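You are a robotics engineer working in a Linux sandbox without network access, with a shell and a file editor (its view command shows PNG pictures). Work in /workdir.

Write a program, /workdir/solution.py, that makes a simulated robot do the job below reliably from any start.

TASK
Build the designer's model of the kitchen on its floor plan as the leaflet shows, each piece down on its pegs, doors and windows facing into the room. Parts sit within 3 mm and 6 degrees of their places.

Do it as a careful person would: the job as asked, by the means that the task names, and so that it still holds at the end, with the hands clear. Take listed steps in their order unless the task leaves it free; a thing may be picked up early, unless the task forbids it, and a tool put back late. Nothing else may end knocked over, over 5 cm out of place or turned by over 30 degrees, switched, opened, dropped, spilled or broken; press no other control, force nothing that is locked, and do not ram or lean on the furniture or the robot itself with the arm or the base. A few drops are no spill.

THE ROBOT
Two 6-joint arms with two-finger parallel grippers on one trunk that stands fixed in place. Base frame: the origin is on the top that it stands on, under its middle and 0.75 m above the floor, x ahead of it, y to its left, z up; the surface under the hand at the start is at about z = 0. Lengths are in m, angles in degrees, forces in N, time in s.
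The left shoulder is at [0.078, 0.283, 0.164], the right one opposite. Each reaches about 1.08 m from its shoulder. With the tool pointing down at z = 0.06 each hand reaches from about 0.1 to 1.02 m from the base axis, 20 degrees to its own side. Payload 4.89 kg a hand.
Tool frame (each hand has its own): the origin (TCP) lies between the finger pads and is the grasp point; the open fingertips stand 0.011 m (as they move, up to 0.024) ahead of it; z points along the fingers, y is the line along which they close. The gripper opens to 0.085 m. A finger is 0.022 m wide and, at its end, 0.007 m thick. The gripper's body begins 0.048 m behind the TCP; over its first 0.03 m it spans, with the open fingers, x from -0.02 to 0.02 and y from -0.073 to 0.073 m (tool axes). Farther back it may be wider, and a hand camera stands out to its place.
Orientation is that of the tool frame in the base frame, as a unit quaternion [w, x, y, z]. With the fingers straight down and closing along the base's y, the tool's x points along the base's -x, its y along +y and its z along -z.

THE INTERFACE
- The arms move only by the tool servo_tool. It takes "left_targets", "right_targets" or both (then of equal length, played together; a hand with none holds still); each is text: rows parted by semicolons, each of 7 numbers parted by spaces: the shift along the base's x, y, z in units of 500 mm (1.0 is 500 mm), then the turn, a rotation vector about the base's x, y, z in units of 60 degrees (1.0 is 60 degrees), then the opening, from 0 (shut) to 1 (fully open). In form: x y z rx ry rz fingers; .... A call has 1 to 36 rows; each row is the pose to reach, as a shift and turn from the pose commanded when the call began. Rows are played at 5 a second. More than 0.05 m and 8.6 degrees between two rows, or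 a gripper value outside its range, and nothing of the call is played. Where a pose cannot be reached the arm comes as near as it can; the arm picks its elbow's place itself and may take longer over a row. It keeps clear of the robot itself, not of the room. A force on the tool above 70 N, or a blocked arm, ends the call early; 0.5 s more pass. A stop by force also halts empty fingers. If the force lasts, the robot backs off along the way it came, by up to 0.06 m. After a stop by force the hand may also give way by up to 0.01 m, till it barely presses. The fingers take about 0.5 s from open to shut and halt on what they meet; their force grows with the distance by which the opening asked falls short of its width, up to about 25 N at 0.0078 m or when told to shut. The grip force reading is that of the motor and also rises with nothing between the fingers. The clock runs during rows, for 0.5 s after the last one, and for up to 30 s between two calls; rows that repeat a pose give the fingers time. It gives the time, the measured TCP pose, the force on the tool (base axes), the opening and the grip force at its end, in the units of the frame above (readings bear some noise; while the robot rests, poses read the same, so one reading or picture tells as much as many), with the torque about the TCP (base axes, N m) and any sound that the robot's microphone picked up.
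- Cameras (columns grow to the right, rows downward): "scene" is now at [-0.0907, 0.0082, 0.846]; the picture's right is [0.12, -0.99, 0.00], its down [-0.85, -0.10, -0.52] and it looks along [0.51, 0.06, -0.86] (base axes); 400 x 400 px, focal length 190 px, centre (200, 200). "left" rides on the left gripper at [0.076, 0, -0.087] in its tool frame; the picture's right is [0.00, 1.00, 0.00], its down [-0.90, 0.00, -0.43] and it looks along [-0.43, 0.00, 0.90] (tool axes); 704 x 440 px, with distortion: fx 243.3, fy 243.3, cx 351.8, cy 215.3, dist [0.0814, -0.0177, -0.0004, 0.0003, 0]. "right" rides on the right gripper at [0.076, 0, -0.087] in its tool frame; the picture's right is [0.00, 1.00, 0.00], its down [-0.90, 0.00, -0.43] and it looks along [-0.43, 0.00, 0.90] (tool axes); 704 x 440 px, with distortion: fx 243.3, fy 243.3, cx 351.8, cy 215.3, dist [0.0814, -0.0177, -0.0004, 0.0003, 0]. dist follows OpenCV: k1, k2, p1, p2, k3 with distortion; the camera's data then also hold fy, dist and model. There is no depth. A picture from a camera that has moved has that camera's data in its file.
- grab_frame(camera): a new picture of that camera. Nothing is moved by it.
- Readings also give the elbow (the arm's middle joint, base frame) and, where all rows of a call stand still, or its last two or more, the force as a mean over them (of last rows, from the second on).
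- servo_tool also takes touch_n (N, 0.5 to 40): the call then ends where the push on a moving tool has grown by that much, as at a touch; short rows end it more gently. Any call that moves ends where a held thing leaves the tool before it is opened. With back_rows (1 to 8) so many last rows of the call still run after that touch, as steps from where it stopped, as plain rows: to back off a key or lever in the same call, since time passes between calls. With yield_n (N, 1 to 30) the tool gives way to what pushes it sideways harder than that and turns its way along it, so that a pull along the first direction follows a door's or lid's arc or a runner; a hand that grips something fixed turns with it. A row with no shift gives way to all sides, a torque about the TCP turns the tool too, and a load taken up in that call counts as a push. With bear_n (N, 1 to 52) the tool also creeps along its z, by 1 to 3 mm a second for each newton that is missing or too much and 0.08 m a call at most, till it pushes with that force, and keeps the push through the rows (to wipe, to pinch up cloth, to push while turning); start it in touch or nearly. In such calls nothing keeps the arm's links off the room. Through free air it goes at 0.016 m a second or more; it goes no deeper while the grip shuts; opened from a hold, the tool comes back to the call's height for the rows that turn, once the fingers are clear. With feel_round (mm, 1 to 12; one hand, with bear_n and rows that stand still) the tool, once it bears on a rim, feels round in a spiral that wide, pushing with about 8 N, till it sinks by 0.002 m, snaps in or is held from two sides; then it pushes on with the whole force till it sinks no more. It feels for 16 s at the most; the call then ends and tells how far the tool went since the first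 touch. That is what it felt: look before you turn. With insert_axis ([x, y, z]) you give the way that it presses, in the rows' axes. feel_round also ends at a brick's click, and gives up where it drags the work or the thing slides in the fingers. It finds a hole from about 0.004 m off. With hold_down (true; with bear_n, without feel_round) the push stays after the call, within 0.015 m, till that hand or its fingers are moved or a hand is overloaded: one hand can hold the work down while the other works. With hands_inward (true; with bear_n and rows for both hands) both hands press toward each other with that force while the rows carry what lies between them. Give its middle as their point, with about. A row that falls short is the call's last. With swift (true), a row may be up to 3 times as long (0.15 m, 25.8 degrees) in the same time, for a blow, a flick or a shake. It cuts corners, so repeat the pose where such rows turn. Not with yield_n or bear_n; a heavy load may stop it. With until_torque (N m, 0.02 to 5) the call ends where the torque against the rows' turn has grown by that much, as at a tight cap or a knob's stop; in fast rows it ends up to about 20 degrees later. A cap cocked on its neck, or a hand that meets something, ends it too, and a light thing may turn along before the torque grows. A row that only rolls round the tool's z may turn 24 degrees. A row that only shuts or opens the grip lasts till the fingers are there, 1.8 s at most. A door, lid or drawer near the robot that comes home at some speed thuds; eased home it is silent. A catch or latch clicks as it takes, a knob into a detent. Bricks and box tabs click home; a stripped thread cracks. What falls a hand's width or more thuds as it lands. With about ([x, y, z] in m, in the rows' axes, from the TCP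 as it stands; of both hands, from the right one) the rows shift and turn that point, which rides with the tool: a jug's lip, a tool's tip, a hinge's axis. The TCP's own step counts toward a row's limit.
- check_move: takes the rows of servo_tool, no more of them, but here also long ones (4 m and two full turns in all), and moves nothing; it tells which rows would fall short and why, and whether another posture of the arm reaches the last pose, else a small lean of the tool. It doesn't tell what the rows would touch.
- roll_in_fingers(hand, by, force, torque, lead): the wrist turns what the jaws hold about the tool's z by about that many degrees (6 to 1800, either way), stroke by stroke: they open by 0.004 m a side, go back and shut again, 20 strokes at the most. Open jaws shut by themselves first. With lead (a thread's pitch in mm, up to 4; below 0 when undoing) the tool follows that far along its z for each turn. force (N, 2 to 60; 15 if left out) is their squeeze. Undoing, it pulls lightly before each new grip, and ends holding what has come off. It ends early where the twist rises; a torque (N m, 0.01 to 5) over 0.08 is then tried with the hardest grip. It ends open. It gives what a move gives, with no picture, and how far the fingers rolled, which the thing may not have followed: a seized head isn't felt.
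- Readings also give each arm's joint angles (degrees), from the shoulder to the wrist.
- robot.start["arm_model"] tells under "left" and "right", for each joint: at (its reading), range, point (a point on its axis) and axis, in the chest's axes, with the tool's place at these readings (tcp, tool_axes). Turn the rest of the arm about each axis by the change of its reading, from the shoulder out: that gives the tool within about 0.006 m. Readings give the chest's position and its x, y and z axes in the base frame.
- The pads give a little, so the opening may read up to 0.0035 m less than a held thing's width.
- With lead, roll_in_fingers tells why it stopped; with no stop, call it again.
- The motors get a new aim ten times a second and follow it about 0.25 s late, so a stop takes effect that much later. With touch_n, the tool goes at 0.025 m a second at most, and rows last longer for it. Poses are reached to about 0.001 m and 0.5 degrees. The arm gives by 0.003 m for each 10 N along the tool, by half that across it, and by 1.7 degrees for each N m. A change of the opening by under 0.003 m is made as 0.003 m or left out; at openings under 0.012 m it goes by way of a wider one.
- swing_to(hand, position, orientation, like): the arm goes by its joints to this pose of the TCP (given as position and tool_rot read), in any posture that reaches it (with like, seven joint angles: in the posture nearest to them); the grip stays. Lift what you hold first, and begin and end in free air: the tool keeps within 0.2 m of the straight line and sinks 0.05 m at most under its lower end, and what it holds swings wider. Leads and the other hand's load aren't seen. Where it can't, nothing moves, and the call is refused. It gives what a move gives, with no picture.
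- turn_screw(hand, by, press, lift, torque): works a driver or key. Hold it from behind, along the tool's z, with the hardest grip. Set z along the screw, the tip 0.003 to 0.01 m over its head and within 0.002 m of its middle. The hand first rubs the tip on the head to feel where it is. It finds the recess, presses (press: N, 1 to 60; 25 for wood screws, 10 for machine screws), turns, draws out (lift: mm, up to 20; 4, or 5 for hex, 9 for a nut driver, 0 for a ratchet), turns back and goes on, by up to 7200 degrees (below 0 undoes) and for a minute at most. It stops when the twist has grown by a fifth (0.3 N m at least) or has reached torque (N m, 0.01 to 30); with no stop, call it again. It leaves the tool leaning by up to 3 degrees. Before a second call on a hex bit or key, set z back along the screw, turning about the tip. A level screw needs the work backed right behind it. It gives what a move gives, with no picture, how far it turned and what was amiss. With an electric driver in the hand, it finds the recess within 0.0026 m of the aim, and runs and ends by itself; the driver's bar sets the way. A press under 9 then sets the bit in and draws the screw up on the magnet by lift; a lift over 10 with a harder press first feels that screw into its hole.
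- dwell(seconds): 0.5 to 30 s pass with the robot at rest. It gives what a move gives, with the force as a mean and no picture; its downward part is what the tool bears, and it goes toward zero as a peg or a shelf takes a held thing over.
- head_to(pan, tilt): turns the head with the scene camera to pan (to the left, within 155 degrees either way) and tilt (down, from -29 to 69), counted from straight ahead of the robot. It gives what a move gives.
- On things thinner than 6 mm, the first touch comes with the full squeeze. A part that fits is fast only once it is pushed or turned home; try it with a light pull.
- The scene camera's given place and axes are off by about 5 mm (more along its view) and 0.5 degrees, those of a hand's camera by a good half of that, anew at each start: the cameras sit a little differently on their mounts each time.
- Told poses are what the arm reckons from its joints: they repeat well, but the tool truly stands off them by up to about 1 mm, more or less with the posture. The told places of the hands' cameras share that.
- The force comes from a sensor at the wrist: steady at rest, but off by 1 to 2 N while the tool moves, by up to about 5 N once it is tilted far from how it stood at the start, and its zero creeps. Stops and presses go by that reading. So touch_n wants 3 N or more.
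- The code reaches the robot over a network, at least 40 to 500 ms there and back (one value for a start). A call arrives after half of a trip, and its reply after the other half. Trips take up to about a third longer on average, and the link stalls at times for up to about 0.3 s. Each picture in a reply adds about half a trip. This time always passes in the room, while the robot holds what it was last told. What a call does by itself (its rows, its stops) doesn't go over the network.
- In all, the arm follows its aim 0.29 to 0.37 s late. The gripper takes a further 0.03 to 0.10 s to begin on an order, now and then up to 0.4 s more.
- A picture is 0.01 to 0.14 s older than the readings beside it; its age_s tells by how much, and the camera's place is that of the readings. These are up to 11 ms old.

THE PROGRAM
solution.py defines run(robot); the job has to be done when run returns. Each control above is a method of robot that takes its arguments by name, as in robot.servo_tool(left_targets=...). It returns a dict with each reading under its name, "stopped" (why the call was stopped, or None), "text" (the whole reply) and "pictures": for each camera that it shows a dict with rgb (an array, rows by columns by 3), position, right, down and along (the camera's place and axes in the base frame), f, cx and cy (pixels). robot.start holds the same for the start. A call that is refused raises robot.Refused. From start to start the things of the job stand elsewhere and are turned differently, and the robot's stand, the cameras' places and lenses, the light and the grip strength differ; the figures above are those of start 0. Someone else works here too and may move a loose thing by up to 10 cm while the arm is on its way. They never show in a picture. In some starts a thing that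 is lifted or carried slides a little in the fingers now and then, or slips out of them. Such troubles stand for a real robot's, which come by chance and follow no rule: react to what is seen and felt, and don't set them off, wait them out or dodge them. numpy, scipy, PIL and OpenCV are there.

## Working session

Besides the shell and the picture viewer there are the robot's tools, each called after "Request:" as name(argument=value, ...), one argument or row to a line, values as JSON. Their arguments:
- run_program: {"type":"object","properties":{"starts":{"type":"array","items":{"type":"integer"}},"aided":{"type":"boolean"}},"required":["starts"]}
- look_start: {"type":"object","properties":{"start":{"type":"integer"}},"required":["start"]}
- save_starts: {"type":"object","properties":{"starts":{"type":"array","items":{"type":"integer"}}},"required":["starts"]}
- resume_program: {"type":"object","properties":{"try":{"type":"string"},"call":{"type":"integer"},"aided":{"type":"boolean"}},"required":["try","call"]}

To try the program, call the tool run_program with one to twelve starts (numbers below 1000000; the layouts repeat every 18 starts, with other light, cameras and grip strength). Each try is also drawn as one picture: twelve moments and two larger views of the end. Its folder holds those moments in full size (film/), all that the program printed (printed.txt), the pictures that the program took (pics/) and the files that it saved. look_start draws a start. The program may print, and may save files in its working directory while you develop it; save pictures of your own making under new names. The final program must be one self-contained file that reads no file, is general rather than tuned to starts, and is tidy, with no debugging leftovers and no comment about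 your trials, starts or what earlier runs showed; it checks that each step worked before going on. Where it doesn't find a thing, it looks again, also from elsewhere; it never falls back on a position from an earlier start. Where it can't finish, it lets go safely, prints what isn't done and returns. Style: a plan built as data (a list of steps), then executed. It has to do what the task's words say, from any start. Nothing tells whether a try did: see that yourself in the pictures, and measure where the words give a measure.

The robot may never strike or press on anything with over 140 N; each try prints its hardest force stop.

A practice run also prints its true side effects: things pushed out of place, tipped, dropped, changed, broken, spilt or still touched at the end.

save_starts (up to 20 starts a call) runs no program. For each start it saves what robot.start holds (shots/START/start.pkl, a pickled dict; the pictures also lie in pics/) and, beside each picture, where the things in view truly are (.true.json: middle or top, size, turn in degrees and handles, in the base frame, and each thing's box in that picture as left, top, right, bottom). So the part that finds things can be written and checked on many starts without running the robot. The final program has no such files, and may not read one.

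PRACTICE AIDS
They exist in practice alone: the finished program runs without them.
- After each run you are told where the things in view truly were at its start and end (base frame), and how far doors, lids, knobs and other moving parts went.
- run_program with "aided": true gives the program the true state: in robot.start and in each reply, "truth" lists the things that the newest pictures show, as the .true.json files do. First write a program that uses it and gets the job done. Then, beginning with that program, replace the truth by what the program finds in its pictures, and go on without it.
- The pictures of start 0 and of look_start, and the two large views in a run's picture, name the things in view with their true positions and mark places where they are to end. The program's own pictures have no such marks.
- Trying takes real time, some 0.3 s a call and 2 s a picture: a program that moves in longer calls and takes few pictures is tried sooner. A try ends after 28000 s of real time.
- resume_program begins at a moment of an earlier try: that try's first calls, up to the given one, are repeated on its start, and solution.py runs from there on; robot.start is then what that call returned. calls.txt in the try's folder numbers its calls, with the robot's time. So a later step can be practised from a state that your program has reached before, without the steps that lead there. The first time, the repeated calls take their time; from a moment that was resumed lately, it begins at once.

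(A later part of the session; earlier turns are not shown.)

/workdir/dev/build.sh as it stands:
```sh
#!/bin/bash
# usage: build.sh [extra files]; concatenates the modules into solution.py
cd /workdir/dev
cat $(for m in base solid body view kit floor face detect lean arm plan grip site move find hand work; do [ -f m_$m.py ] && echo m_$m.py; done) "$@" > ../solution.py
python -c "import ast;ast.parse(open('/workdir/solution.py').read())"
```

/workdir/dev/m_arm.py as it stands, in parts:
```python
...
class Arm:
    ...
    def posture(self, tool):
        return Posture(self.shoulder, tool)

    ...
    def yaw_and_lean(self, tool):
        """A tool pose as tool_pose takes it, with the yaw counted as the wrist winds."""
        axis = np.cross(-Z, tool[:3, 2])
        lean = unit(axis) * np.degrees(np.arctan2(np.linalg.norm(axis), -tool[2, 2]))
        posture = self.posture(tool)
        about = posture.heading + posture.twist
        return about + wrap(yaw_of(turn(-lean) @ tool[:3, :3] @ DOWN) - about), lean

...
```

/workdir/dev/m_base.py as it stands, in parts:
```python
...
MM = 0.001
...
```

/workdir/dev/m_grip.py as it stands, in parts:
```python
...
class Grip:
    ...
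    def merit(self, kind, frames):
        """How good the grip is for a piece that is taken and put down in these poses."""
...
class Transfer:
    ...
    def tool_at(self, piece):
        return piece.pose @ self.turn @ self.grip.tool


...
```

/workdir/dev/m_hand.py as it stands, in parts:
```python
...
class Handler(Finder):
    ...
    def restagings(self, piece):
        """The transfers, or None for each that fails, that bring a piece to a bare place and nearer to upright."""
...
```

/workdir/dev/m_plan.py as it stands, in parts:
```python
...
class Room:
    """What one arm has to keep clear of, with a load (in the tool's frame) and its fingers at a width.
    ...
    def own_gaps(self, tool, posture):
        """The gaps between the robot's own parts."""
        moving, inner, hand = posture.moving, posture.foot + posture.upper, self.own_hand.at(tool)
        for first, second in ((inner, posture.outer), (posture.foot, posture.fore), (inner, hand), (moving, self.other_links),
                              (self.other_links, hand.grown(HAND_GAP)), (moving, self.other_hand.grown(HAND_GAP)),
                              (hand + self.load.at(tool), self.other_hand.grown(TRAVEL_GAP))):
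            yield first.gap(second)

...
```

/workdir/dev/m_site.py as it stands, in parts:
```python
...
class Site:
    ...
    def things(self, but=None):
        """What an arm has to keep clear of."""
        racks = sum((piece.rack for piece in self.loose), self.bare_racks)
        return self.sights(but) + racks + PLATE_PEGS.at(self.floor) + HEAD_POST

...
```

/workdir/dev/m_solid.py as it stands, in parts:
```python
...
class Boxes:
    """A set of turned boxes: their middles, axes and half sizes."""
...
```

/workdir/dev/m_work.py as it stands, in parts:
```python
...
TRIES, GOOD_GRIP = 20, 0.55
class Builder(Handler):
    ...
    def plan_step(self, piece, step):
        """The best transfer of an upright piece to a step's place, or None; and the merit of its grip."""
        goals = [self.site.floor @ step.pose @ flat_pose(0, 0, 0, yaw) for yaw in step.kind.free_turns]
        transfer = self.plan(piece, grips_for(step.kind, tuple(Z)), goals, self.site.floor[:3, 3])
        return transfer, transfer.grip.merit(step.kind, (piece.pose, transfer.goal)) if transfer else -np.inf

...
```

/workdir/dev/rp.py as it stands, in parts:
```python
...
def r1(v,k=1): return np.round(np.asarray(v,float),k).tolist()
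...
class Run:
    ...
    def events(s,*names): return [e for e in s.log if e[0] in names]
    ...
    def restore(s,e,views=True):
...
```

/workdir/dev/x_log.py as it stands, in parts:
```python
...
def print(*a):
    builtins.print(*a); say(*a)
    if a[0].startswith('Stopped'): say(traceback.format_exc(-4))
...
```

```bash
cd /workdir; cat /tmp/y4.txt; f(){ awk -v k="$2" '/PICK/{on=($0~k)} on' runs/038_start$1/trace.txt | sed 's/ true None//' | cut -c1-165; }; f 200 "pantry left"; f 200 "sink counter"; f 203 "niche"; f 204 "knee wall"
```

```text
[[ 0.    -0.96  -0.28   0.367]
 [ 0.     0.28  -0.96  -0.374]
 [ 1.    -0.     0.     0.008]
 [ 0.     0.     0.     1.   ]] True [1. 0. 0.] [ 0.36374587 -0.38464562  0.008     ]
('right', [[-1.0, 0.0, 0.0], [0.0202, 0.0, 0.0115]], [0.0015, 0.0, 0.0115], np.float64(0.9166567846108689), [[1.0, -0.0, 0.0], [0.289, -0.275, 0.008]]) 7.2944371700286865
('right', [[-0.7071, 0.0, -0.7071], [0.019, 0.0, 0.029]], [0.0031, 0.0, 0.0163], np.float64(-0.22253813163357195), [[0.0, 0.0, 1.0], [0.275, -0.225, 0.0]]) 0.7403888702392578
  230 PICK pantry left [0.25,0.15,0.03] w33 o49 contact [4.0,0.0,60.0] lean 33 merit 0.18
  245   over 0.86 true-est None
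  252   set down [0.33,0.4,0.0]
  273 STOPPED stopped in row 23 (left hand): the force on the tool changed by as much as was asked; the commanded pose now lies on the
  292 examine pantry True 0.86 -> 0.84 [0.33,0.4,0.06] true-est None
  307 face drawer chest True looks 1
  631 PICK pantry left [0.33,0.4,0.06] w33 o49 contact [-0.0,0.0,112.0] lean 0 merit 0.94
  644   over 0.85 true-est None
  667   sight* 0.96 0.90 0.89/0.86/105 at [7.1,-8.7,144.3][0.3,0.4,0.1] slid [0.1,-0.1,-0.4][0.1,0.6,0.0]
  674   sight* 0.95 0.88 0.88/0.93/135 at [8.4,-9.0,93.2][0.1,-0.5,-0.1] slid [-0.2,-0.3,0.0][0.1,0.2,0.1]
  684   sight* 0.97 0.90 0.63/0.72/104 SLID 0.83/0.90/90 at [1.9,0.5,7.2][0.1,-0.7,-0.1] slid [0.5,0.3,-1.1][0.1,-0.5,0.0]
  689   push False [0.0,-1.7,3.3] 0.7
  691   sight* 0.97 0.93 0.70/0.81/107 at [-0.8,-0.2,9.1][-0.1,0.2,-0.1] slid [0.4,0.3,-0.8][0.0,-0.5,0.0]
  698   push False [0.0,0.3,3.1] 1.6 [-0.4,0.4,5.5] 2.6
  699   sight* 0.97 0.89 0.67/0.77/103 at [-0.9,-0.2,9.3][-0.2,0.3,-0.1] slid [0.4,0.2,-1.0][0.1,-0.3,0.0]
  706   push False [-0.3,0.3,1.4] 0.5 [0.0,0.3,3.3] 1.2
  708   sight* 0.96 0.89 0.81/0.88/104 at [2.0,-0.5,8.8][0.0,-0.3,-0.1] slid [0.4,0.2,-0.7][0.2,-0.5,0.0]
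  713   push False [0.0,0.1,3.8] 1.5
  714   sight* 0.97 0.88 0.71/0.76/103 at [-1.5,0.2,9.2][0.0,0.5,0.3] slid [0.4,0.5,-1.0][0.2,-0.2,0.0]
  723   push False [-1.1,-0.8,1.4] 0.3 [-0.8,-1.3,3.2] 1.3 [-1.2,-0.6,5.3] 2.3
  725   sight* 0.97 0.89 0.77/0.82/107 at [0.8,1.2,9.0][0.2,-0.6,-0.2] slid [0.3,0.5,-0.8][0.2,-0.8,0.0]
  731   push False [-0.4,0.2,3.3] 1.3
  746   sight* 0.95 0.90 0.95/0.96/117 at [6.6,-10.2,144.9][-0.4,1.3,0.1] slid [-0.1,-0.1,-0.4][-0.1,0.5,-0.1]
  752   sight* 0.95 0.89 0.92/0.95/171 at [8.9,-9.1,92.2][0.1,0.2,0.2] slid [0.4,0.2,-0.9][-0.2,0.7,-0.0]
  762   sight* 0.97 0.89 0.98/0.96/104 at [0.1,0.5,8.0][0.4,-0.3,0.3] slid [-0.1,0.1,-0.4][0.1,0.3,0.0]
  772   push True [0.4,0.0,0.2] 0.2 [0.6,-0.1,0.7] -0.2 [0.6,-0.4,0.6] -0.5 [-0.2,0.4,3.9] 1.4
  772   sight* 0.96 0.89 0.99/0.97/94 at [-0.5,-0.2,0.6][-0.0,0.1,-0.2] slid [-0.2,0.0,-0.2][0.0,0.3,0.0]
  794   stands pantry True 0.87/0.86/125 [1.6,-0.5,0.2][-0.2,-0.6,-0.2] looks 1
 1710 PICK sink counter left [0.45,0.41,0.01] w34 o44 contact [0.0,0.0,6.0] lean 0 merit 0.98
 1731   over 0.79 true-est None
 1763   sight* 0.96 0.87 0.90/0.88/204 at [-0.1,0.4,32.4][0.1,-0.3,-0.2] slid [-0.1,-0.1,0.2][0.2,-0.0,0.1]
 1768   sight* 0.93 0.80 0.89/0.83/199 at [-0.3,-1.3,7.1][0.0,0.1,-0.1] slid [-0.2,-1.0,-0.3][0.3,-0.1,0.1]
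 1776   push False [0.0,0.3,0.2] 0.2 [-0.2,0.7,2.5] 1.0 [-0.8,1.1,6.0] 1.9
 1778   sight* 0.95 0.83 0.84/0.75/194 at [-0.1,-0.1,8.6][0.3,0.1,-0.2] slid [0.1,-1.6,-0.8][0.6,-0.1,0.1]
 1784   push False [0.0,0.1,0.8] 0.7 [-1.1,0.2,3.4] 1.5
 1786   sight* 0.91 0.78 0.88/0.80/198 at [-0.0,0.1,9.4][-0.3,-0.0,0.4] slid [-0.2,-1.1,-0.2][0.4,-0.0,0.1]
 1794   push False [0.4,-0.4,0.5] 0.5 [-0.8,0.2,3.5] 1.6
 1795   sight* 0.89 0.84 0.84/0.77/196 at [1.2,-0.9,8.7][-0.2,0.1,-0.1] slid [0.3,-1.4,-0.5][0.5,-0.1,0.0]
 1802   push False [-1.2,0.1,1.9] 0.4 [-4.4,0.4,4.3] 1.4
 1804   sight* 0.91 0.84 0.81/0.74/194 at [-0.9,-0.4,9.1][-0.1,0.0,-0.1] slid [0.1,-1.7,-0.5][0.6,-0.1,0.0]
 1811   push False [-0.3,0.5,1.9] 0.7 [-0.9,0.6,3.3] 1.6
 1813   sight* 0.96 0.83 0.83/0.77/196 at [-0.2,1.1,9.0][0.1,0.1,-0.1] slid [-0.1,-1.9,-0.6][0.7,-0.1,0.0]
 1819   push False [-0.3,-0.4,1.2] -0.0 [-1.0,0.0,3.4] 0.9
 1832   sight* 0.93 0.85 0.84/0.77/171 SLID 0.92/0.92/170 at [0.1,1.8,36.7][-0.5,0.2,0.4] slid [-0.0,0.3,0.0][0.1,-0.1,-0.0]
 1839   sight* 0.91 0.82 0.89/0.89/189 at [-0.0,-0.3,8.0][-0.0,-0.2,0.0] slid [-0.0,-0.0,0.0][0.1,-0.0,0.1]
 1849   push True [0.3,0.3,0.1] 0.4 [0.4,0.5,1.5] 0.6 [-0.2,0.0,-0.1] 0.7 [-0.2,-0.2,2.0] 0.9
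 1849   sight* 0.95 0.82 0.85/0.85/188 at [-0.2,-0.0,-0.2][-0.3,-0.1,0.1] slid [0.1,-0.1,0.0][0.1,-0.0,0.0]
 1854   stands sink counter True 0.89/0.89/114 [-0.0,1.3,0.2][-1.0,0.0,-0.0] looks 0
  374 PICK beadboard niche right [0.35,-0.35,0.01] w18 o34 contact [-0.0,0.0,16.0] lean 0 merit 0.95
  392   over 0.89 true-est None
  424   sight* 0.91 0.96 0.98/0.98/133 at [0.5,1.1,27.5][0.2,-0.9,0.1] slid [-0.4,0.1,-0.6][0.1,-0.6,0.1]
  429   sight* 0.95 0.96 0.94/0.93/124 at [-0.6,0.1,8.3][0.1,0.2,0.2] slid [-0.0,0.2,-0.7][0.1,-0.5,0.1]
  437   push False [0.9,0.0,0.2] 0.5 [0.7,-0.3,2.9] 1.3 [0.4,-0.3,5.3] 2.4
  438   sight* 0.96 0.96 0.99/0.99/124 at [-0.4,0.1,9.2][0.0,-0.0,-0.2] slid [-0.1,0.2,-1.1][0.0,-0.4,0.0]
  444   push False [0.7,1.4,1.9] -0.0 [0.2,0.9,3.8] 0.9
  446   sight* 0.96 0.95 0.96/0.96/124 at [0.3,-0.0,9.2][-0.0,-0.0,-0.1] slid [0.1,0.2,-1.0][0.0,-0.3,0.1]
  451   push False [-0.2,0.2,2.6] 0.8 [-0.2,0.8,5.0] 1.4
  453   sight* 0.97 0.96 0.94/0.92/124 at [1.2,0.0,8.4][-0.0,-0.1,-0.1] slid [-0.5,0.2,-0.8][0.0,-0.5,0.0]
  460   push False [-0.2,-0.4,0.2] 0.5 [-0.1,-0.9,2.6] 1.3 [-1.0,-1.2,5.0] 2.2
  461   sight* 0.97 0.96 1.00/1.00/126 at [-0.5,0.5,9.0][0.0,-0.1,-0.2] slid [-0.3,-0.0,-1.1][0.1,-0.4,0.0]
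  467   push False [-1.0,-0.2,1.8] 0.6 [-1.6,-0.3,3.5] 1.2
  469   sight* 0.95 0.97 1.00/1.00/124 at [-0.2,1.0,9.1][-0.0,-0.1,0.3] slid [-0.2,0.3,-0.8][0.0,-0.4,0.0]
  474   push False [-1.0,-0.4,2.3] 1.5 [0.1,0.2,3.8] 1.5
  481   sight* 0.94 0.94 0.99/0.99/129 at [0.2,-0.9,28.5][-0.2,0.1,-0.3] slid [-0.1,0.1,-0.3][-0.0,-0.2,0.0]
  485   sight* 0.93 0.95 0.98/0.98/127 at [0.2,-0.3,8.4][0.5,-0.1,0.1] slid [-0.2,0.1,-0.8][0.0,-0.2,-0.1]
  494   push True [0.4,-0.4,0.8] 0.2 [0.7,0.0,1.3] 0.2 [0.1,0.2,0.8] 0.3 [-0.7,-0.9,2.7] 1.4
  494   sight* 0.93 0.95 0.95/0.96/108 at [0.1,-0.2,0.0][0.0,-0.0,0.1] slid [0.1,0.1,-1.0][-0.0,-0.4,-0.1]
  498   stands beadboard niche True 0.99/0.99/68 [0.3,0.0,-0.6][-0.0,-0.0,0.1] looks 0
  521 face fridge cupboard True looks 1
 1344 PICK knee wall right [0.47,-0.27,0.03] w20 o30 contact [-0.0,0.0,43.0] lean 0 merit 0.97
 1359   over 0.87 true-est None
 1390   sight* 0.79 0.91 0.90/0.89/154 at [0.1,0.4,31.7][0.3,-0.1,-0.1] slid [-0.3,0.2,0.0][-0.0,-0.3,-0.1]
 1395   sight* 0.90 0.88 0.93/0.92/156 at [-0.1,-0.4,7.8][-0.1,-0.2,-0.2] slid [0.7,-0.2,-0.9][-0.2,-0.1,-0.0]
 1401   push False [-2.4,0.1,2.2] 0.1 [-1.5,-0.4,3.4] 0.9
 1403   sight* 0.82 0.87 0.65/0.60/159 SLID 0.85/0.81/157 at [0.3,-1.1,8.0][0.1,-0.5,-0.1] slid [1.6,-0.8,-2.2][-0.1,-0.6,0.4]
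 1411   push False [0.2,0.1,0.8] 0.3 [0.1,0.0,3.8] 1.2
 1412   sight* 0.89 0.87 0.90/0.88/156 at [0.1,1.3,9.2][-0.1,0.5,-0.2] slid [0.1,0.2,-0.6][-0.2,-0.0,-0.2]
 1420   push False [0.0,0.8,1.6] 0.8 [-0.1,1.4,3.5] 1.3
 1422   sight* 0.89 0.88 0.95/0.94/154 at [1.2,0.1,9.1][-0.1,-0.0,0.3] slid [0.3,-0.2,-0.7][-0.2,-0.1,-0.1]
 1430   push False [0.3,0.0,0.4] 0.2 [-0.3,-0.7,3.1] 0.8 [-0.5,-3.9,4.9] 2.0
 1432   sight* 0.84 0.88 0.91/0.90/154 at [-0.7,-0.6,8.7][0.2,-0.2,0.1] slid [0.6,-0.3,-0.9][0.1,-0.3,0.3]
 1437   push False [-0.1,0.1,4.0] 1.3
 1438   sight* 0.85 0.87 0.88/0.84/155 at [0.0,0.8,8.6][-0.1,0.2,-0.2] slid [0.9,-0.1,-1.0][-0.1,-0.3,0.1]
 1450   push True [-0.3,-0.2,0.7] -0.3 [-0.2,-0.3,0.7] 0.6 [-0.9,0.4,0.7] 0.5 [-1.1,-1.1,5.0] 0.5
 1450   sight* 0.91 0.86 0.90/0.90/108 at [0.2,-0.7,-0.5][0.5,-0.6,0.3] slid [0.6,-0.1,-0.8][-0.0,-0.6,0.0]
 1455   stands knee wall True 0.91/0.94/93 [-0.3,-0.1,0.3][0.0,0.9,0.5] looks 0
 1491 face island base True looks 2
```

```bash
cd /workdir; export OMP_NUM_THREADS=1 OPENBLAS_NUM_THREADS=1
cat > dev/y5.py <<'EOF'
from rp import *
import time
for name,kind in zip(sys.argv[1::2],sys.argv[2::2]):
    R=Run(name); e=[e for e in R.events('plan') if e[2][0]==kind][0]; b=R.restore(e,False); s=b.site; t0=time.time()
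    p=[p for p in s.loose if p.kind.name==kind][0]
    tr,m=b.plan_step(p,b.step)
    def show(tr):
        if tr:
            a=tr.arm; T=tr.tool_at(p); r=Room(a,s.things(p),tr.park,Boxes(),tr.opening)
            print(name,kind,a.side,r1(tr.grip.contact/MM,0),'lean',r1(a.yaw_and_lean(T)[1],0),'merit %.2f'%tr.grip.merit(p.kind,(p.pose,tr.goal)),r1(np.array(list(r.own_gaps(T,a.posture(T))))/MM,0),round(time.time()-t0),flush=True)
        else: print(name,kind,None)
    show(tr)
    if m<GOOD_GRIP: show(next(filter(None,b.restagings(p)),None))
EOF
(timeout 70 python dev/y5.py 037_start111 "island top" > /tmp/a.txt 2>&1 &); timeout 70 python dev/y5.py 038_start200 "island top" 038_start202 "drawer chest" 038_start204 "crown molding"; cat /tmp/a.txt; grep -h -E "PICK (island top|drawer chest|crown)" runs/038_start20[024]/trace.txt
```

```text
038_start200 island top right [0.0, 35.0, 6.0] lean [-0.0, -0.0, 0.0] merit 0.11 [250.0, 271.0, 403.0, 37.0, 3.0, 133.0, 50.0] 15
038_start200 island top right [0.0, 35.0, 6.0] lean [-0.0, -0.0, 0.0] merit 0.11 [250.0, 271.0, 389.0, 37.0, 3.0, 133.0, 50.0] 63
037_start111 island top left [0.0, 47.0, 7.0] lean [33.0, -6.0, 0.0] merit -1.32 [11.0, 18.0, 24.0, 323.0, 388.0, 545.0, 50.0] 34
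  307 PICK drawer chest right [0.63,-0.25,0.02] w33 o49 contact [3.0,0.0,35.0] lean 12 merit 0.83
  967 PICK crown molding right [0.27,-0.19,0.01] w33 o49 contact [-0.0,0.0,7.0] lean 0 merit 0.97
 1547 PICK island top right [0.2,0.35,0.0] w55 o71 contact [0.0,35.0,6.0] lean 0 merit 0.11
 1650 PICK island top left [0.37,0.3,0.0] w55 o71 contact [0.0,0.0,6.0] lean 0 merit 0.98
  159 PICK drawer chest right [0.14,-0.24,0.03] w33 o49 contact [1.0,0.0,42.0] lean 22 merit 0.60
  801 PICK crown molding left [0.25,-0.26,0.01] w33 o49 contact [-0.0,0.0,7.0] lean 0 merit 0.97
 1254 PICK island top right [0.2,0.36,0.0] w55 o71 contact [0.0,-54.0,7.0] lean 12 merit -0.36
 1368 PICK island top right [0.27,0.35,0.0] w55 o71 contact [0.0,0.0,6.0] lean 0 merit 0.98
  189 PICK drawer chest right [0.29,-0.24,0.02] w33 o49 contact [-0.0,0.0,35.0] lean 0 merit 0.97
  280 PICK drawer chest right [0.21,-0.29,0.03] w33 o49 contact [2.0,0.0,35.0] lean 12 merit 0.89
 1051 PICK crown molding right [0.11,-0.26,0.01] w33 o49 contact [-1.0,0.0,9.0] lean 57 merit -1.35
 1147 PICK crown molding left [0.27,-0.3,0.01] w33 o49 contact [-0.0,0.0,7.0] lean 0 merit 0.97
 1255 PICK crown molding left [0.27,-0.3,0.01] w33 o49 contact [-0.0,0.0,7.0] lean 0 merit 0.97
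 1729 PICK island top right [0.22,0.32,0.0] w55 o71 contact [0.0,0.0,6.0] lean 0 merit 0.98
```

```bash
cd /workdir; pkill -f y5.py; dev/build.sh x_log.py; mkdir -p dev/old/v039; cp dev/m_*.py dev/x_log.py dev/old/v039/
```

```text
(no output)
```

Request:
run_program(
  starts=[205,207,208,211,212,213],
)

```text
start 205: the program ran to its end; ended at 2452 s after 925 calls; force stops 0; side effects: none; picture: runs/039_start205/film.png
truly, at the start (base frame, m): model floor middle [0.368, 0.037, 0.013], turned -89.0 degrees; model drawer chest middle [0.301, -0.254, 0.028], turned -81.0 degrees; model beadboard niche middle [0.427, -0.17, 0.017], turned -2.0 degrees; model china cupboard middle [0.106, -0.171, 0.024], turned -83.0 degrees; model pantry middle [0.601, -0.321, 0.066], turned 12.0 degrees; model pantry middle [0.651, -0.215, 0.066], turned 167.0 degrees; model crown molding middle [0.188, -0.202, 0.006], turned -96.0 degrees; model fridge middle [0.62, 0.332, 0.052], turned 68.0 degrees; model fridge cupboard middle [0.543, 0.323, 0.016], turned -102.0 degrees; model island base middle [0.632, 0.448, 0.025], turned -58.0 degrees; model island top middle [0.257, 0.357, 0.005], turned -8.0 degrees; model sink unit middle [0.472, 0.31, 0.024], turned 177.0 degrees; model sink counter middle [0.332, 0.316, 0.012], turned 177.0 degrees; model microwave middle [0.4, -0.275, 0.009], turned 157.0 degrees; model pedal bin middle [0.469, -0.392, 0.012], turned 24.0 degrees; model arch middle [0.347, 0.464, 0.078], turned 2.0 degrees
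truly, at the end (base frame, m): model floor middle [0.368, 0.037, 0.013], turned -89.0 degrees; model drawer chest middle [0.465, -0.05, 0.048], turned -89.0 degrees; model beadboard niche middle [0.473, -0.05, 0.087], turned -89.0 degrees; model china cupboard middle [0.47, -0.05, 0.121], turned -89.0 degrees; model pantry middle [0.464, 0.004, 0.086], turned -89.0 degrees; model pantry middle [0.467, -0.105, 0.086], turned -89.0 degrees; model crown molding middle [0.465, -0.05, 0.151], turned 91.0 degrees; model fridge middle [0.458, 0.045, 0.072], turned -88.0 degrees; model fridge cupboard middle [0.458, 0.045, 0.134], turned -89.0 degrees; model island base middle [0.312, 0.069, 0.045], turned -89.0 degrees; model island top middle [0.312, 0.069, 0.068], turned 91.0 degrees; model sink unit middle [0.313, 0.177, 0.044], turned -88.0 degrees; model sink counter middle [0.313, 0.177, 0.073], turned -89.0 degrees; model microwave middle [0.361, 0.18, 0.08], turned -89.0 degrees; model hutch wall middle [0.488, -0.02, 0.09], turned -88.0 degrees; model arch middle [0.484, 0.153, 0.09], turned 92.0 degrees
Trouble: the sink unit isn't where it was.
The kitchen is built.

start 207: the program ran to its end; ended at 1907 s after 491 calls; force stops 0; side effects: km over on the floor; picture: runs/039_start207/film.png
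truly, at the start (base frame, m): model floor middle [0.337, 0.04, 0.013], turned -90.0 degrees; model drawer chest middle [0.126, -0.259, 0.028], turned -2.0 degrees; model beadboard niche middle [0.333, -0.187, 0.017], turned 37.0 degrees; model china cupboard middle [0.136, -0.163, 0.024], turned -1.0 degrees; model pantry middle [0.465, -0.184, 0.066], turned -122.0 degrees; model pantry middle [0.444, -0.295, 0.066], turned -132.0 degrees; model crown molding middle [0.23, -0.27, 0.006], turned -99.0 degrees; model fridge middle [0.542, 0.356, 0.052], turned 69.0 degrees; model fridge cupboard middle [0.668, 0.332, 0.016], turned -63.0 degrees; model island base middle [0.327, 0.353, 0.025], turned 171.0 degrees; model island top middle [0.229, 0.345, 0.005], turned -13.0 degrees; model sink unit middle [0.474, 0.325, 0.024], turned -174.0 degrees; model sink counter middle [0.412, 0.307, 0.012], turned 175.0 degrees; model hutch wall middle [0.399, 0.537, 0.078], turned 4.0 degrees; model arch middle [0.402, 0.487, 0.078], turned 4.0 degrees; model patio door wall middle [0.299, -0.39, 0.071], turned -86.0 degrees
truly, at the end (base frame, m): model floor middle [0.337, 0.04, 0.013], turned -90.0 degrees; model drawer chest middle [0.433, -0.05, 0.048], turned -90.0 degrees; model beadboard niche middle [0.44, -0.049, 0.087], turned -90.0 degrees; model china cupboard middle [0.136, -0.163, 0.024], turned -1.0 degrees; model pantry middle [0.465, -0.184, 0.066], turned -122.0 degrees; model pantry middle [0.444, -0.295, 0.066], turned -132.0 degrees; model crown molding middle [0.23, -0.27, 0.006], turned -99.0 degrees; model fridge middle [0.428, 0.046, 0.072], turned -90.0 degrees; model island base middle [0.327, 0.353, 0.025], turned 171.0 degrees; model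 island top middle [0.229, 0.345, 0.005], turned -13.0 degrees; model sink unit middle [0.474, 0.325, 0.024], turned -174.0 degrees; model sink counter middle [0.412, 0.307, 0.012], turned 175.0 degrees; model microwave middle [0.297, -0.254, 0.009], turned 156.0 degrees; model hutch wall middle [0.399, 0.537, 0.078], turned 4.0 degrees; model arch middle [0.402, 0.487, 0.078], turned 4.0 degrees; model patio door wall middle [0.299, -0.39, 0.071], turned -86.0 degrees
Trouble: the left arm was stopped in row 7 (left hand): the held thing left the tool; the commanded pose is now the measured one.
Trouble: the fridge cupboard has left the fingers.
Stopped: too long.
Not in place: fridge cupboard, pantry, china cupboard, pantry, crown molding, knee wall, island base, sink unit, balustrade, island top, sink counter, pedal bin, microwave, hutch wall, arch, patio door wall, window wall.

start 208: the program ran to its end; ended at 3108 s after 1225 calls; force stops 0; side effects: none; picture: runs/039_start208/film.png
truly, at the start (base frame, m): model floor middle [0.353, -0.059, 0.013], turned -85.0 degrees; model drawer chest middle [0.299, -0.329, 0.028], turned 1.0 degrees; model beadboard niche middle [0.52, -0.499, 0.017], turned -130.0 degrees; model china cupboard middle [0.421, -0.359, 0.024], turned -108.0 degrees; model pantry middle [0.476, -0.391, 0.066], turned 11.0 degrees; model pantry middle [0.178, -0.314, 0.066], turned 2.0 degrees; model crown molding middle [0.225, -0.345, 0.006], turned -91.0 degrees; model fridge middle [0.535, 0.263, 0.052], turned 42.0 degrees; model fridge cupboard middle [0.655, 0.26, 0.016], turned 28.0 degrees; model island base middle [0.334, 0.232, 0.025], turned 180.0 degrees; model island top middle [0.242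, 0.239, 0.005], turned -4.0 degrees; model sink unit middle [0.459, 0.226, 0.024], turned 174.0 degrees; model sink counter middle [0.399, 0.243, 0.012], turned 178.0 degrees; model hutch wall middle [0.349, 0.408, 0.078], turned -7.0 degrees; model arch middle [0.343, 0.358, 0.078], turned -7.0 degrees; model patio door wall middle [0.332, -0.485, 0.071], turned -91.0 degrees
truly, at the end (base frame, m): model floor middle [0.353, -0.059, 0.013], turned -85.0 degrees; model drawer chest middle [0.456, -0.139, 0.048], turned -85.0 degrees; model beadboard niche middle [0.464, -0.138, 0.087], turned -85.0 degrees; model china cupboard middle [0.461, -0.138, 0.121], turned -85.0 degrees; model pantry middle [0.461, -0.193, 0.086], turned -85.0 degrees; model pantry middle [0.451, -0.085, 0.086], turned -85.0 degrees; model crown molding middle [0.456, -0.139, 0.151], turned 95.0 degrees; model fridge middle [0.443, -0.045, 0.072], turned -85.0 degrees; model fridge cupboard middle [0.444, -0.044, 0.134], turned -85.0 degrees; model island base middle [0.295, -0.03, 0.045], turned -85.0 degrees; model island top middle [0.295, -0.03, 0.068], turned 95.0 degrees; model sink counter middle [0.29, 0.077, 0.073], turned -85.0 degrees; model pedal bin middle [0.403, 0.087, 0.032], turned -5.0 degrees; model hutch wall middle [0.478, -0.107, 0.09], turned 95.0 degrees; model arch middle [0.462, 0.065, 0.09], turned -85.0 degrees; model patio door wall middle [0.362, -0.224, 0.083], turned -85.0 degrees
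Trouble: the pantry isn't where it was.
Trouble: the fridge cupboard isn't where it was.
Trouble: the sink counter has left the fingers.
Trouble: the patio door wall has left the fingers.
Trouble: the window wall isn't where it was.
Trouble: the window wall isn't where it was.
The kitchen is built.

start 211: the program ran to its end; ended at 2721 s after 1023 calls; force stops 0; side effects: none; picture: runs/039_start211/film.png
truly, at the start (base frame, m): model floor middle [0.349, -0.057, 0.013], turned -89.0 degrees; model drawer chest middle [0.29, -0.321, 0.028], turned -103.0 degrees; model beadboard niche middle [0.357, -0.306, 0.017], turned -84.0 degrees; model china cupboard middle [0.445, -0.305, 0.024], turned 164.0 degrees; model pantry middle [0.323, -0.4, 0.066], turned 124.0 degrees; model pantry middle [0.668, -0.367, 0.066], turned 93.0 degrees; model crown molding middle [0.193, -0.435, 0.006], turned 71.0 degrees; model fridge middle [0.573, 0.33, 0.052], turned -55.0 degrees; model fridge cupboard middle [0.558, 0.24, 0.016], turned 118.0 degrees; model island base middle [0.33, 0.244, 0.025], turned 175.0 degrees; model island top middle [0.167, 0.238, 0.005], turned 13.0 degrees; model sink unit middle [0.46, 0.23, 0.024], turned 179.0 degrees; model sink counter middle [0.399, 0.218, 0.012], turned 177.0 degrees; model hutch wall middle [0.373, 0.41, 0.078], turned -11.0 degrees; model arch middle [0.363, 0.361, 0.078], turned -11.0 degrees; model patio door wall middle [0.441, -0.507, 0.071], turned -96.0 degrees
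truly, at the end (base frame, m): model floor middle [0.349, -0.057, 0.013], turned -89.0 degrees; model drawer chest middle [0.447, -0.144, 0.048], turned -88.0 degrees; model beadboard niche middle [0.454, -0.144, 0.087], turned -88.0 degrees; model china cupboard middle [0.452, -0.144, 0.121], turned -89.0 degrees; model pantry middle [0.445, -0.09, 0.086], turned -89.0 degrees; model pantry middle [0.448, -0.199, 0.086], turned -88.0 degrees; model crown molding middle [0.447, -0.144, 0.151], turned 92.0 degrees; model fridge middle [0.44, -0.049, 0.072], turned -89.0 degrees; model fridge cupboard middle [0.44, -0.049, 0.134], turned -88.0 degrees; model island base middle [0.293, -0.025, 0.045], turned -89.0 degrees; model island top middle [0.293, -0.025, 0.068], turned -89.0 degrees; model sink unit middle [0.295, 0.082, 0.044], turned -89.0 degrees; model sink counter middle [0.295, 0.082, 0.073], turned -89.0 degrees; model microwave middle [0.343, 0.085, 0.08], turned -88.0 degrees; model pedal bin middle [0.408, 0.084, 0.032], turned 31.0 degrees; model hutch wall middle [0.47, -0.114, 0.09], turned 92.0 degrees
Trouble: the beadboard niche isn't where it was.
Trouble: the crown molding has left the fingers.
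The kitchen is built.

start 212: the program ran to its end; ended at 2227 s after 945 calls; force stops 0; side effects: none; picture: runs/039_start212/film.png
truly, at the start (base frame, m): model floor middle [0.361, 0.057, 0.013], turned -94.0 degrees; model drawer chest middle [0.335, -0.201, 0.028], turned -33.0 degrees; model beadboard niche middle [0.604, -0.3, 0.017], turned -13.0 degrees; model china cupboard middle [0.414, -0.22, 0.024], turned -102.0 degrees; model pantry middle [0.155, -0.311, 0.066], turned 130.0 degrees; model pantry middle [0.62, -0.228, 0.066], turned -97.0 degrees; model crown molding middle [0.223, -0.243, 0.006], turned 103.0 degrees; model fridge middle [0.561, 0.416, 0.052], turned 87.0 degrees; model fridge cupboard middle [0.588, 0.348, 0.016], turned 177.0 degrees; model island base middle [0.32, 0.33, 0.025], turned -178.0 degrees; model island top middle [0.199, 0.335, 0.005], turned -10.0 degrees; model sink unit middle [0.467, 0.378, 0.024], turned -173.0 degrees; model sink counter middle [0.388, 0.334, 0.012], turned -175.0 degrees; model microwave middle [0.439, -0.3, 0.009], turned 18.0 degrees; model hutch wall middle [0.261, 0.509, 0.078], turned 10.0 degrees; model arch middle [0.27, 0.459, 0.078], turned 10.0 degrees
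truly, at the end (base frame, m): model floor middle [0.361, 0.057, 0.013], turned -94.0 degrees; model drawer chest middle [0.45, -0.038, 0.048], turned -94.0 degrees; model beadboard niche middle [0.458, -0.039, 0.087], turned -94.0 degrees; model china cupboard middle [0.456, -0.039, 0.121], turned -94.0 degrees; model pantry middle [0.447, -0.093, 0.086], turned -94.0 degrees; model pantry middle [0.454, 0.016, 0.086], turned -94.0 degrees; model crown molding middle [0.45, -0.038, 0.151], turned -94.0 degrees; model fridge middle [0.452, 0.057, 0.072], turned -94.0 degrees; model fridge cupboard middle [0.452, 0.057, 0.134], turned -94.0 degrees; model island base middle [0.308, 0.094, 0.045], turned -94.0 degrees; model island top middle [0.308, 0.094, 0.068], turned 86.0 degrees; model sink unit middle [0.319, 0.201, 0.044], turned -94.0 degrees; model sink counter middle [0.318, 0.201, 0.073], turned -94.0 degrees; model microwave middle [0.367, 0.2, 0.08], turned -94.0 degrees; model pedal bin middle [0.431, 0.193, 0.032], turned -9.0 degrees; model hutch wall middle [0.476, -0.01, 0.09], turned 86.0 degrees
Trouble: the fridge cupboard isn't where it was.
The kitchen is built.

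start 213: the program ran to its end; ended at 2282 s after 769 calls; force stops 0; side effects: none; picture: runs/039_start213/film.png
truly, at the start (base frame, m): model floor middle [0.357, 0.027, 0.013], turned -92.0 degrees; model drawer chest middle [0.39, -0.489, 0.028], turned 173.0 degrees; model beadboard niche middle [0.381, -0.241, 0.017], turned -6.0 degrees; model china cupboard middle [0.303, -0.25, 0.024], turned 104.0 degrees; model pantry middle [0.596, -0.227, 0.066], turned -94.0 degrees; model pantry middle [0.222, -0.209, 0.066], turned 169.0 degrees; model crown molding middle [0.143, -0.3, 0.006], turned 7.0 degrees; model fridge middle [0.557, 0.325, 0.052], turned 130.0 degrees; model fridge cupboard middle [0.484, 0.454, 0.016], turned 87.0 degrees; model island base middle [0.324, 0.299, 0.025], turned -175.0 degrees; model island top middle [0.222, 0.338, 0.005], turned 0.0 degrees; model sink unit middle [0.466, 0.326, 0.024], turned -175.0 degrees; model sink counter middle [0.39, 0.332, 0.012], turned -178.0 degrees; model microwave middle [0.657, -0.375, 0.009], turned -51.0 degrees; model hutch wall middle [0.289, 0.493, 0.078], turned 0.0 degrees; model arch middle [0.289, 0.443, 0.078], turned 0.0 degrees
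truly, at the end (base frame, m): model floor middle [0.357, 0.027, 0.013], turned -92.0 degrees; model drawer chest middle [0.449, -0.066, 0.048], turned -92.0 degrees; model china cupboard middle [0.455, -0.066, 0.121], turned -92.0 degrees; model pantry middle [0.447, -0.12, 0.086], turned -92.0 degrees; model pantry middle [0.451, -0.012, 0.086], turned -92.0 degrees; model crown molding middle [0.35, -0.225, 0.006], turned -150.0 degrees; model fridge middle [0.449, 0.03, 0.072], turned -93.0 degrees; model fridge cupboard middle [0.448, 0.029, 0.134], turned -92.0 degrees; model island base middle [0.324, 0.299, 0.025], turned -175.0 degrees; model island top middle [0.222, 0.338, 0.005], turned 0.0 degrees; model sink unit middle [0.466, 0.326, 0.024], turned -175.0 degrees; model sink counter middle [0.39, 0.332, 0.012], turned -178.0 degrees; model microwave middle [0.657, -0.375, 0.009], turned -51.0 degrees; model hutch wall middle [0.289, 0.493, 0.078], turned 0.0 degrees; model arch middle [0.289, 0.443, 0.078], turned 0.0 degrees; model patio door wall middle [0.356, -0.372, 0.071], turned -89.0 degrees
Stopped: too long.
Not in place: crown molding, knee wall, island base, sink unit, balustrade, island top, sink counter, pedal bin, microwave, hutch wall, arch, patio door wall, window wall.
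```

```bash
cd /workdir; for s in 205 207 208 211 212 213; do tail -n1 runs/039_start$s/trace.txt; done; awk '/PICK fridge cupboard/{on=1} on' runs/039_start207/trace.txt | head -14 | cut -c1-230; echo; awk '/PICK crown/{on=1} on' runs/039_start213/trace.txt | grep -v STOPPED | head -18 | cut -c1-200; echo; awk '/PICK patio/{on=1} on' runs/039_start208/trace.txt | head -30 | cut -c1-180
```

```text
 2452 end cpu 487 pics 250
 1906 end cpu 484 pics 111
 3108 end cpu 896 pics 319
 2720 end cpu 637 pics 270
 2227 end cpu 730 pics 250
 2282 end cpu 852 pics 193
  404 PICK fridge cupboard left [0.67,0.33,0.02] w50 o66 contact [0.0,-0.0,17.0] lean 0 merit 1.00
  429   over 0.88 true-est None
  440 STOPPED stopped in row 7 (left hand): the held thing left the tool; the commanded pose is now the measured one
  440 SOUND .0]] head pan, tilt: [3.6, 60.4] heard: thud stopped in row 7 (left hand): the held thing left the t
  440 Trouble: the left arm was stopped in row 7 (left hand): the held thing left the tool; the commanded pose is now the measured one.
  440   set down [0.68,0.35,0.0]
  444 SOUND .0]] head pan, tilt: [3.6, 60.4] heard: thud, thud
  444 Trouble: the fridge cupboard has left the fingers.
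  478 detect [0.45,0.89,0.11,0.55] missing ['fridge cupboard'] [('sink ', 92, '[0.473,0.326,0.02]', '[0.0,0.0,1.0]'), ('pedal', 81, '[0.144,-0.324,0.011]', '[0.0,0.0,1.0]'), ('fridg', 59, '[0.641,0.289,0.032]', '[1.0,0.0,0.0]'), (
  538 examine fridge cupboard False 0.59 -> 0.32 [0.65,0.27,0.03] true-est None
  557 examine fridge cupboard False 0.58 -> 0.19 [0.64,0.29,0.04] true-est None
  580 examine fridge cupboard False 0.58 -> 0.37 [0.66,0.27,0.03] true-est None
  602 examine fridge cupboard False 0.56 -> 0.14 [0.65,0.3,0.03] true-est None
  642 detect [0.45,0.89,0.11,0.55] missing ['fridge cupboard'] [('sink ', 93, '[0.473,0.326,0.02]', '[0.0,0.0,1.0]'), ('pedal', 81, '[0.144,-0.324,0.011]', '[0.0,0.0,1.0]'), ('fridg', 53, '[0.46,0.178,0.048]', '[-1.0,-0.0,-0.0]'),

  757 PICK crown molding left [0.14,-0.3,0.01] w33 o49 contact [9.0,0.0,9.0] lean 22 merit 0.14
  811   over 0.85 true-est None
  818   set down [0.35,-0.22,0.0]
  878 examine crown molding False 0.85 -> 0.66 [0.35,-0.23,0.01] true-est None
  892 detect [0.13,0.57,-0.45,-0.01] missing [] [('sink ', 73, '[0.39,0.332,0.005]', '[0.0,0.0,1.0]'), ('crown', 69, '[0.223,-0.099,0.04]', '[0.0,1.0,0.0]'), ('crown', 51, '[0.346,-0.228,0.006]', '[0.
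  936 examine crown molding False 0.70 -> 0.40 [0.23,-0.08,0.04] true-est None
  963 detect [0.13,0.57,-0.45,-0.01] missing ['crown molding'] [('pedal', 85, '[0.16,-0.152,0.012]', '[0.0,0.0,1.0]'), ('sink ', 73, '[0.39,0.332,0.005]', '[0.0,0.0,1.0]'), ('crown', 48, '[0.352,-0.10
  963 detect [-0.2,0.8,-0.66,0.66] missing ['crown molding'] [('pedal', 85, '[0.16,-0.152,0.012]', '[0.0,0.0,1.0]'), ('sink ', 73, '[0.39,0.332,0.005]', '[0.0,0.0,1.0]'), ('crown', 58, '[0.294,0.049,0
 1011 examine crown molding False 0.58 -> 0.36 [0.3,0.07,0.03] true-est None
 1032 detect [-0.01,0.43,-0.51,-0.07] missing ['crown molding'] [('pedal', 87, '[0.161,-0.152,0.012]', '[0.0,0.0,1.0]'), ('sink ', 73, '[0.39,0.332,0.005]', '[0.0,0.0,1.0]'), ('crown', 44, '[0.36,-0.2
 1063 detect [-0.01,0.43,-0.51,-0.07] missing ['crown molding'] [('pedal', 87, '[0.161,-0.152,0.012]', '[0.0,0.0,1.0]'), ('sink ', 73, '[0.39,0.332,0.005]', '[0.0,0.0,1.0]'), ('crown', 54, '[0.424,-0.
 1097 detect [0.27,0.71,-0.51,-0.07] missing ['crown molding'] [('pedal', 87, '[0.161,-0.152,0.012]', '[0.0,0.0,1.0]'), ('sink ', 73, '[0.39,0.332,0.005]', '[0.0,0.0,1.0]'), ('crown', 43, '[0.36,-0.22
 1132 detect [0.27,0.71,-0.51,-0.07] missing ['crown molding'] [('pedal', 87, '[0.161,-0.152,0.012]', '[0.0,0.0,1.0]'), ('sink ', 73, '[0.39,0.332,0.005]', '[0.0,0.0,1.0]'), ('crown', 40, '[0.323,-0.2
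 1164 detect [-0.05,0.39,-0.31,0.13] missing ['crown molding'] [('pedal', 87, '[0.161,-0.152,0.012]', '[0.0,0.0,1.0]'), ('sink ', 73, '[0.39,0.332,0.005]', '[0.0,0.0,1.0]'), ('crown', 46, '[0.29,-0.10
 1198 detect [-0.05,0.39,-0.31,0.13] missing ['crown molding'] [('pedal', 87, '[0.161,-0.152,0.012]', '[0.0,0.0,1.0]'), ('sink ', 73, '[0.39,0.332,0.005]', '[0.0,0.0,1.0]')]
 1228 detect [-0.01,0.43,-0.67,-0.23] missing ['crown molding'] [('pedal', 89, '[0.161,-0.152,0.012]', '[0.0,0.0,1.0]'), ('sink ', 73, '[0.39,0.332,0.005]', '[0.0,0.0,1.0]')]
 1259 detect [-0.01,0.43,-0.67,-0.23] missing ['crown molding'] [('pedal', 89, '[0.161,-0.152,0.012]', '[0.0,0.0,1.0]'), ('sink ', 73, '[0.39,0.332,0.005]', '[0.0,0.0,1.0]')]
 1290 detect [0.15,0.59,-0.71,-0.27] missing ['crown molding'] [('pedal', 89, '[0.161,-0.152,0.012]', '[0.0,0.0,1.0]'), ('sink ', 73, '[0.39,0.332,0.005]', '[0.0,0.0,1.0]'), ('crown', 52, '[0.452,-0.4

 2712 PICK patio door wall right [0.33,-0.48,0.07] w12 o28 contact [0.0,-0.0,110.0] lean 0 merit 0.97
 2737   over 0.98 true-est None
 2747 STOPPED stopped in row 7 (right hand): the held thing left the tool; the commanded pose is now the measured one
 2747 Trouble: the patio door wall has left the fingers.
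 2750 Trouble: the window wall isn't where it was.
 2768 examine window wall True 0.95 -> 0.92 [0.33,-0.53,0.06] true-est None
 2781 Trouble: the window wall isn't where it was.
 2810 examine window wall True 0.92 -> 0.91 [0.33,-0.53,0.06] true-est None
 2822 detect [0.11,0.55,-0.7,-0.26] missing [] [('windo', 90, '[0.332,-0.534,0.063]', '[0.0,0.0,1.0]'), ('patio', 94, '[0.333,-0.499,0.072]', '[-0.0,-0.0,-1.0]'), ('patio', 58, '[0
 2869 examine patio door wall True 0.95 -> 0.89 [0.33,-0.5,0.07] true-est None
 2869 PICK patio door wall right [0.33,-0.5,0.07] w12 o28 contact [0.0,-0.0,121.0] lean 12 merit -0.15
 2885   over 0.93 true-est None
 2907   sight* 0.93 0.89 0.95/0.97/129 at [8.0,-9.0,168.2][-0.0,0.3,-0.2] slid [-0.7,0.6,0.3][-0.1,-0.1,0.1] true None
 2918   sight* 0.90 0.88 0.96/0.97/229 at [9.7,-8.6,15.8][0.1,-0.3,-0.4] slid [-0.6,0.1,-0.0][0.0,0.0,-0.2] true None
 2924   sight* 0.93 0.88 0.90/0.86/228 at [1.0,0.3,7.8][0.1,-0.3,0.1] slid [-0.4,0.2,-0.5][-0.1,-0.0,-0.1] true None
 2935   push True [0.0,-0.9,0.4] 0.0 [0.0,-0.8,1.4] 0.6 [0.3,-0.1,-0.4] 0.2 [-0.5,-0.5,2.5] 0.7
 2935   sight* 0.95 0.88 0.98/0.98/184 at [0.0,-0.4,-0.3][0.0,-0.1,0.0] slid [-0.5,0.6,-0.1][-0.2,0.1,-0.1] true None
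 2940   suspects ['patio door wall', 'island top']
 2940   stands patio door wall True 0.99/1.00/158 [0.1,0.4,-1.3][0.4,-0.0,0.1] looks 0 true None
 2940   stands island top True 0.98/0.95/138 [-0.6,-0.4,-0.7][-0.0,-0.3,0.2] looks 0 true None
 2940 PICK window wall right [0.33,-0.53,0.06] w12 o28 contact [0.0,0.0,95.0] lean 0 merit 0.97
 2964   over 0.93 true-est None
 3040   sight* 0.89 0.88 0.96/0.97/74 at [-8.7,-10.0,124.0][-0.5,0.3,-0.2] slid [0.3,0.2,-3.4][-0.3,0.1,-0.1] true None
 3049   sight* 0.92 0.95 0.78/0.67/220 SLID 0.97/0.98/221 at [-9.3,-8.7,15.2][0.1,-0.2,0.1] slid [0.2,-0.8,-5.1][-0.2,0.0,-0.2] true None
 3055   sight* 0.92 0.98 0.98/0.96/238 at [0.0,0.4,8.4][0.2,0.3,0.2] slid [0.6,-0.5,-5.3][-0.1,0.1,-0.1] true None
 3065   push True [-0.1,0.8,0.5] 0.0 [0.3,0.7,0.6] 0.6 [0.2,0.8,0.0] 0.1 [0.6,2.1,1.7] 0.8
 3065   sight* 0.89 0.90 1.00/1.00/182 at [-0.3,-0.0,-0.5][-0.1,0.3,0.0] slid [0.4,-0.2,-5.3][-0.1,0.1,-0.0] true None
 3070   stands window wall True 0.99/1.00/158 [-0.0,-0.9,-1.0][-0.6,0.0,0.1] looks 0 true None
 3100   stands china cupboard True 1.00/1.00/24 [-0.1,-0.1,0.2][-0.0,-0.1,0.1] looks 0 true None
 3108 The kitchen is built.
```

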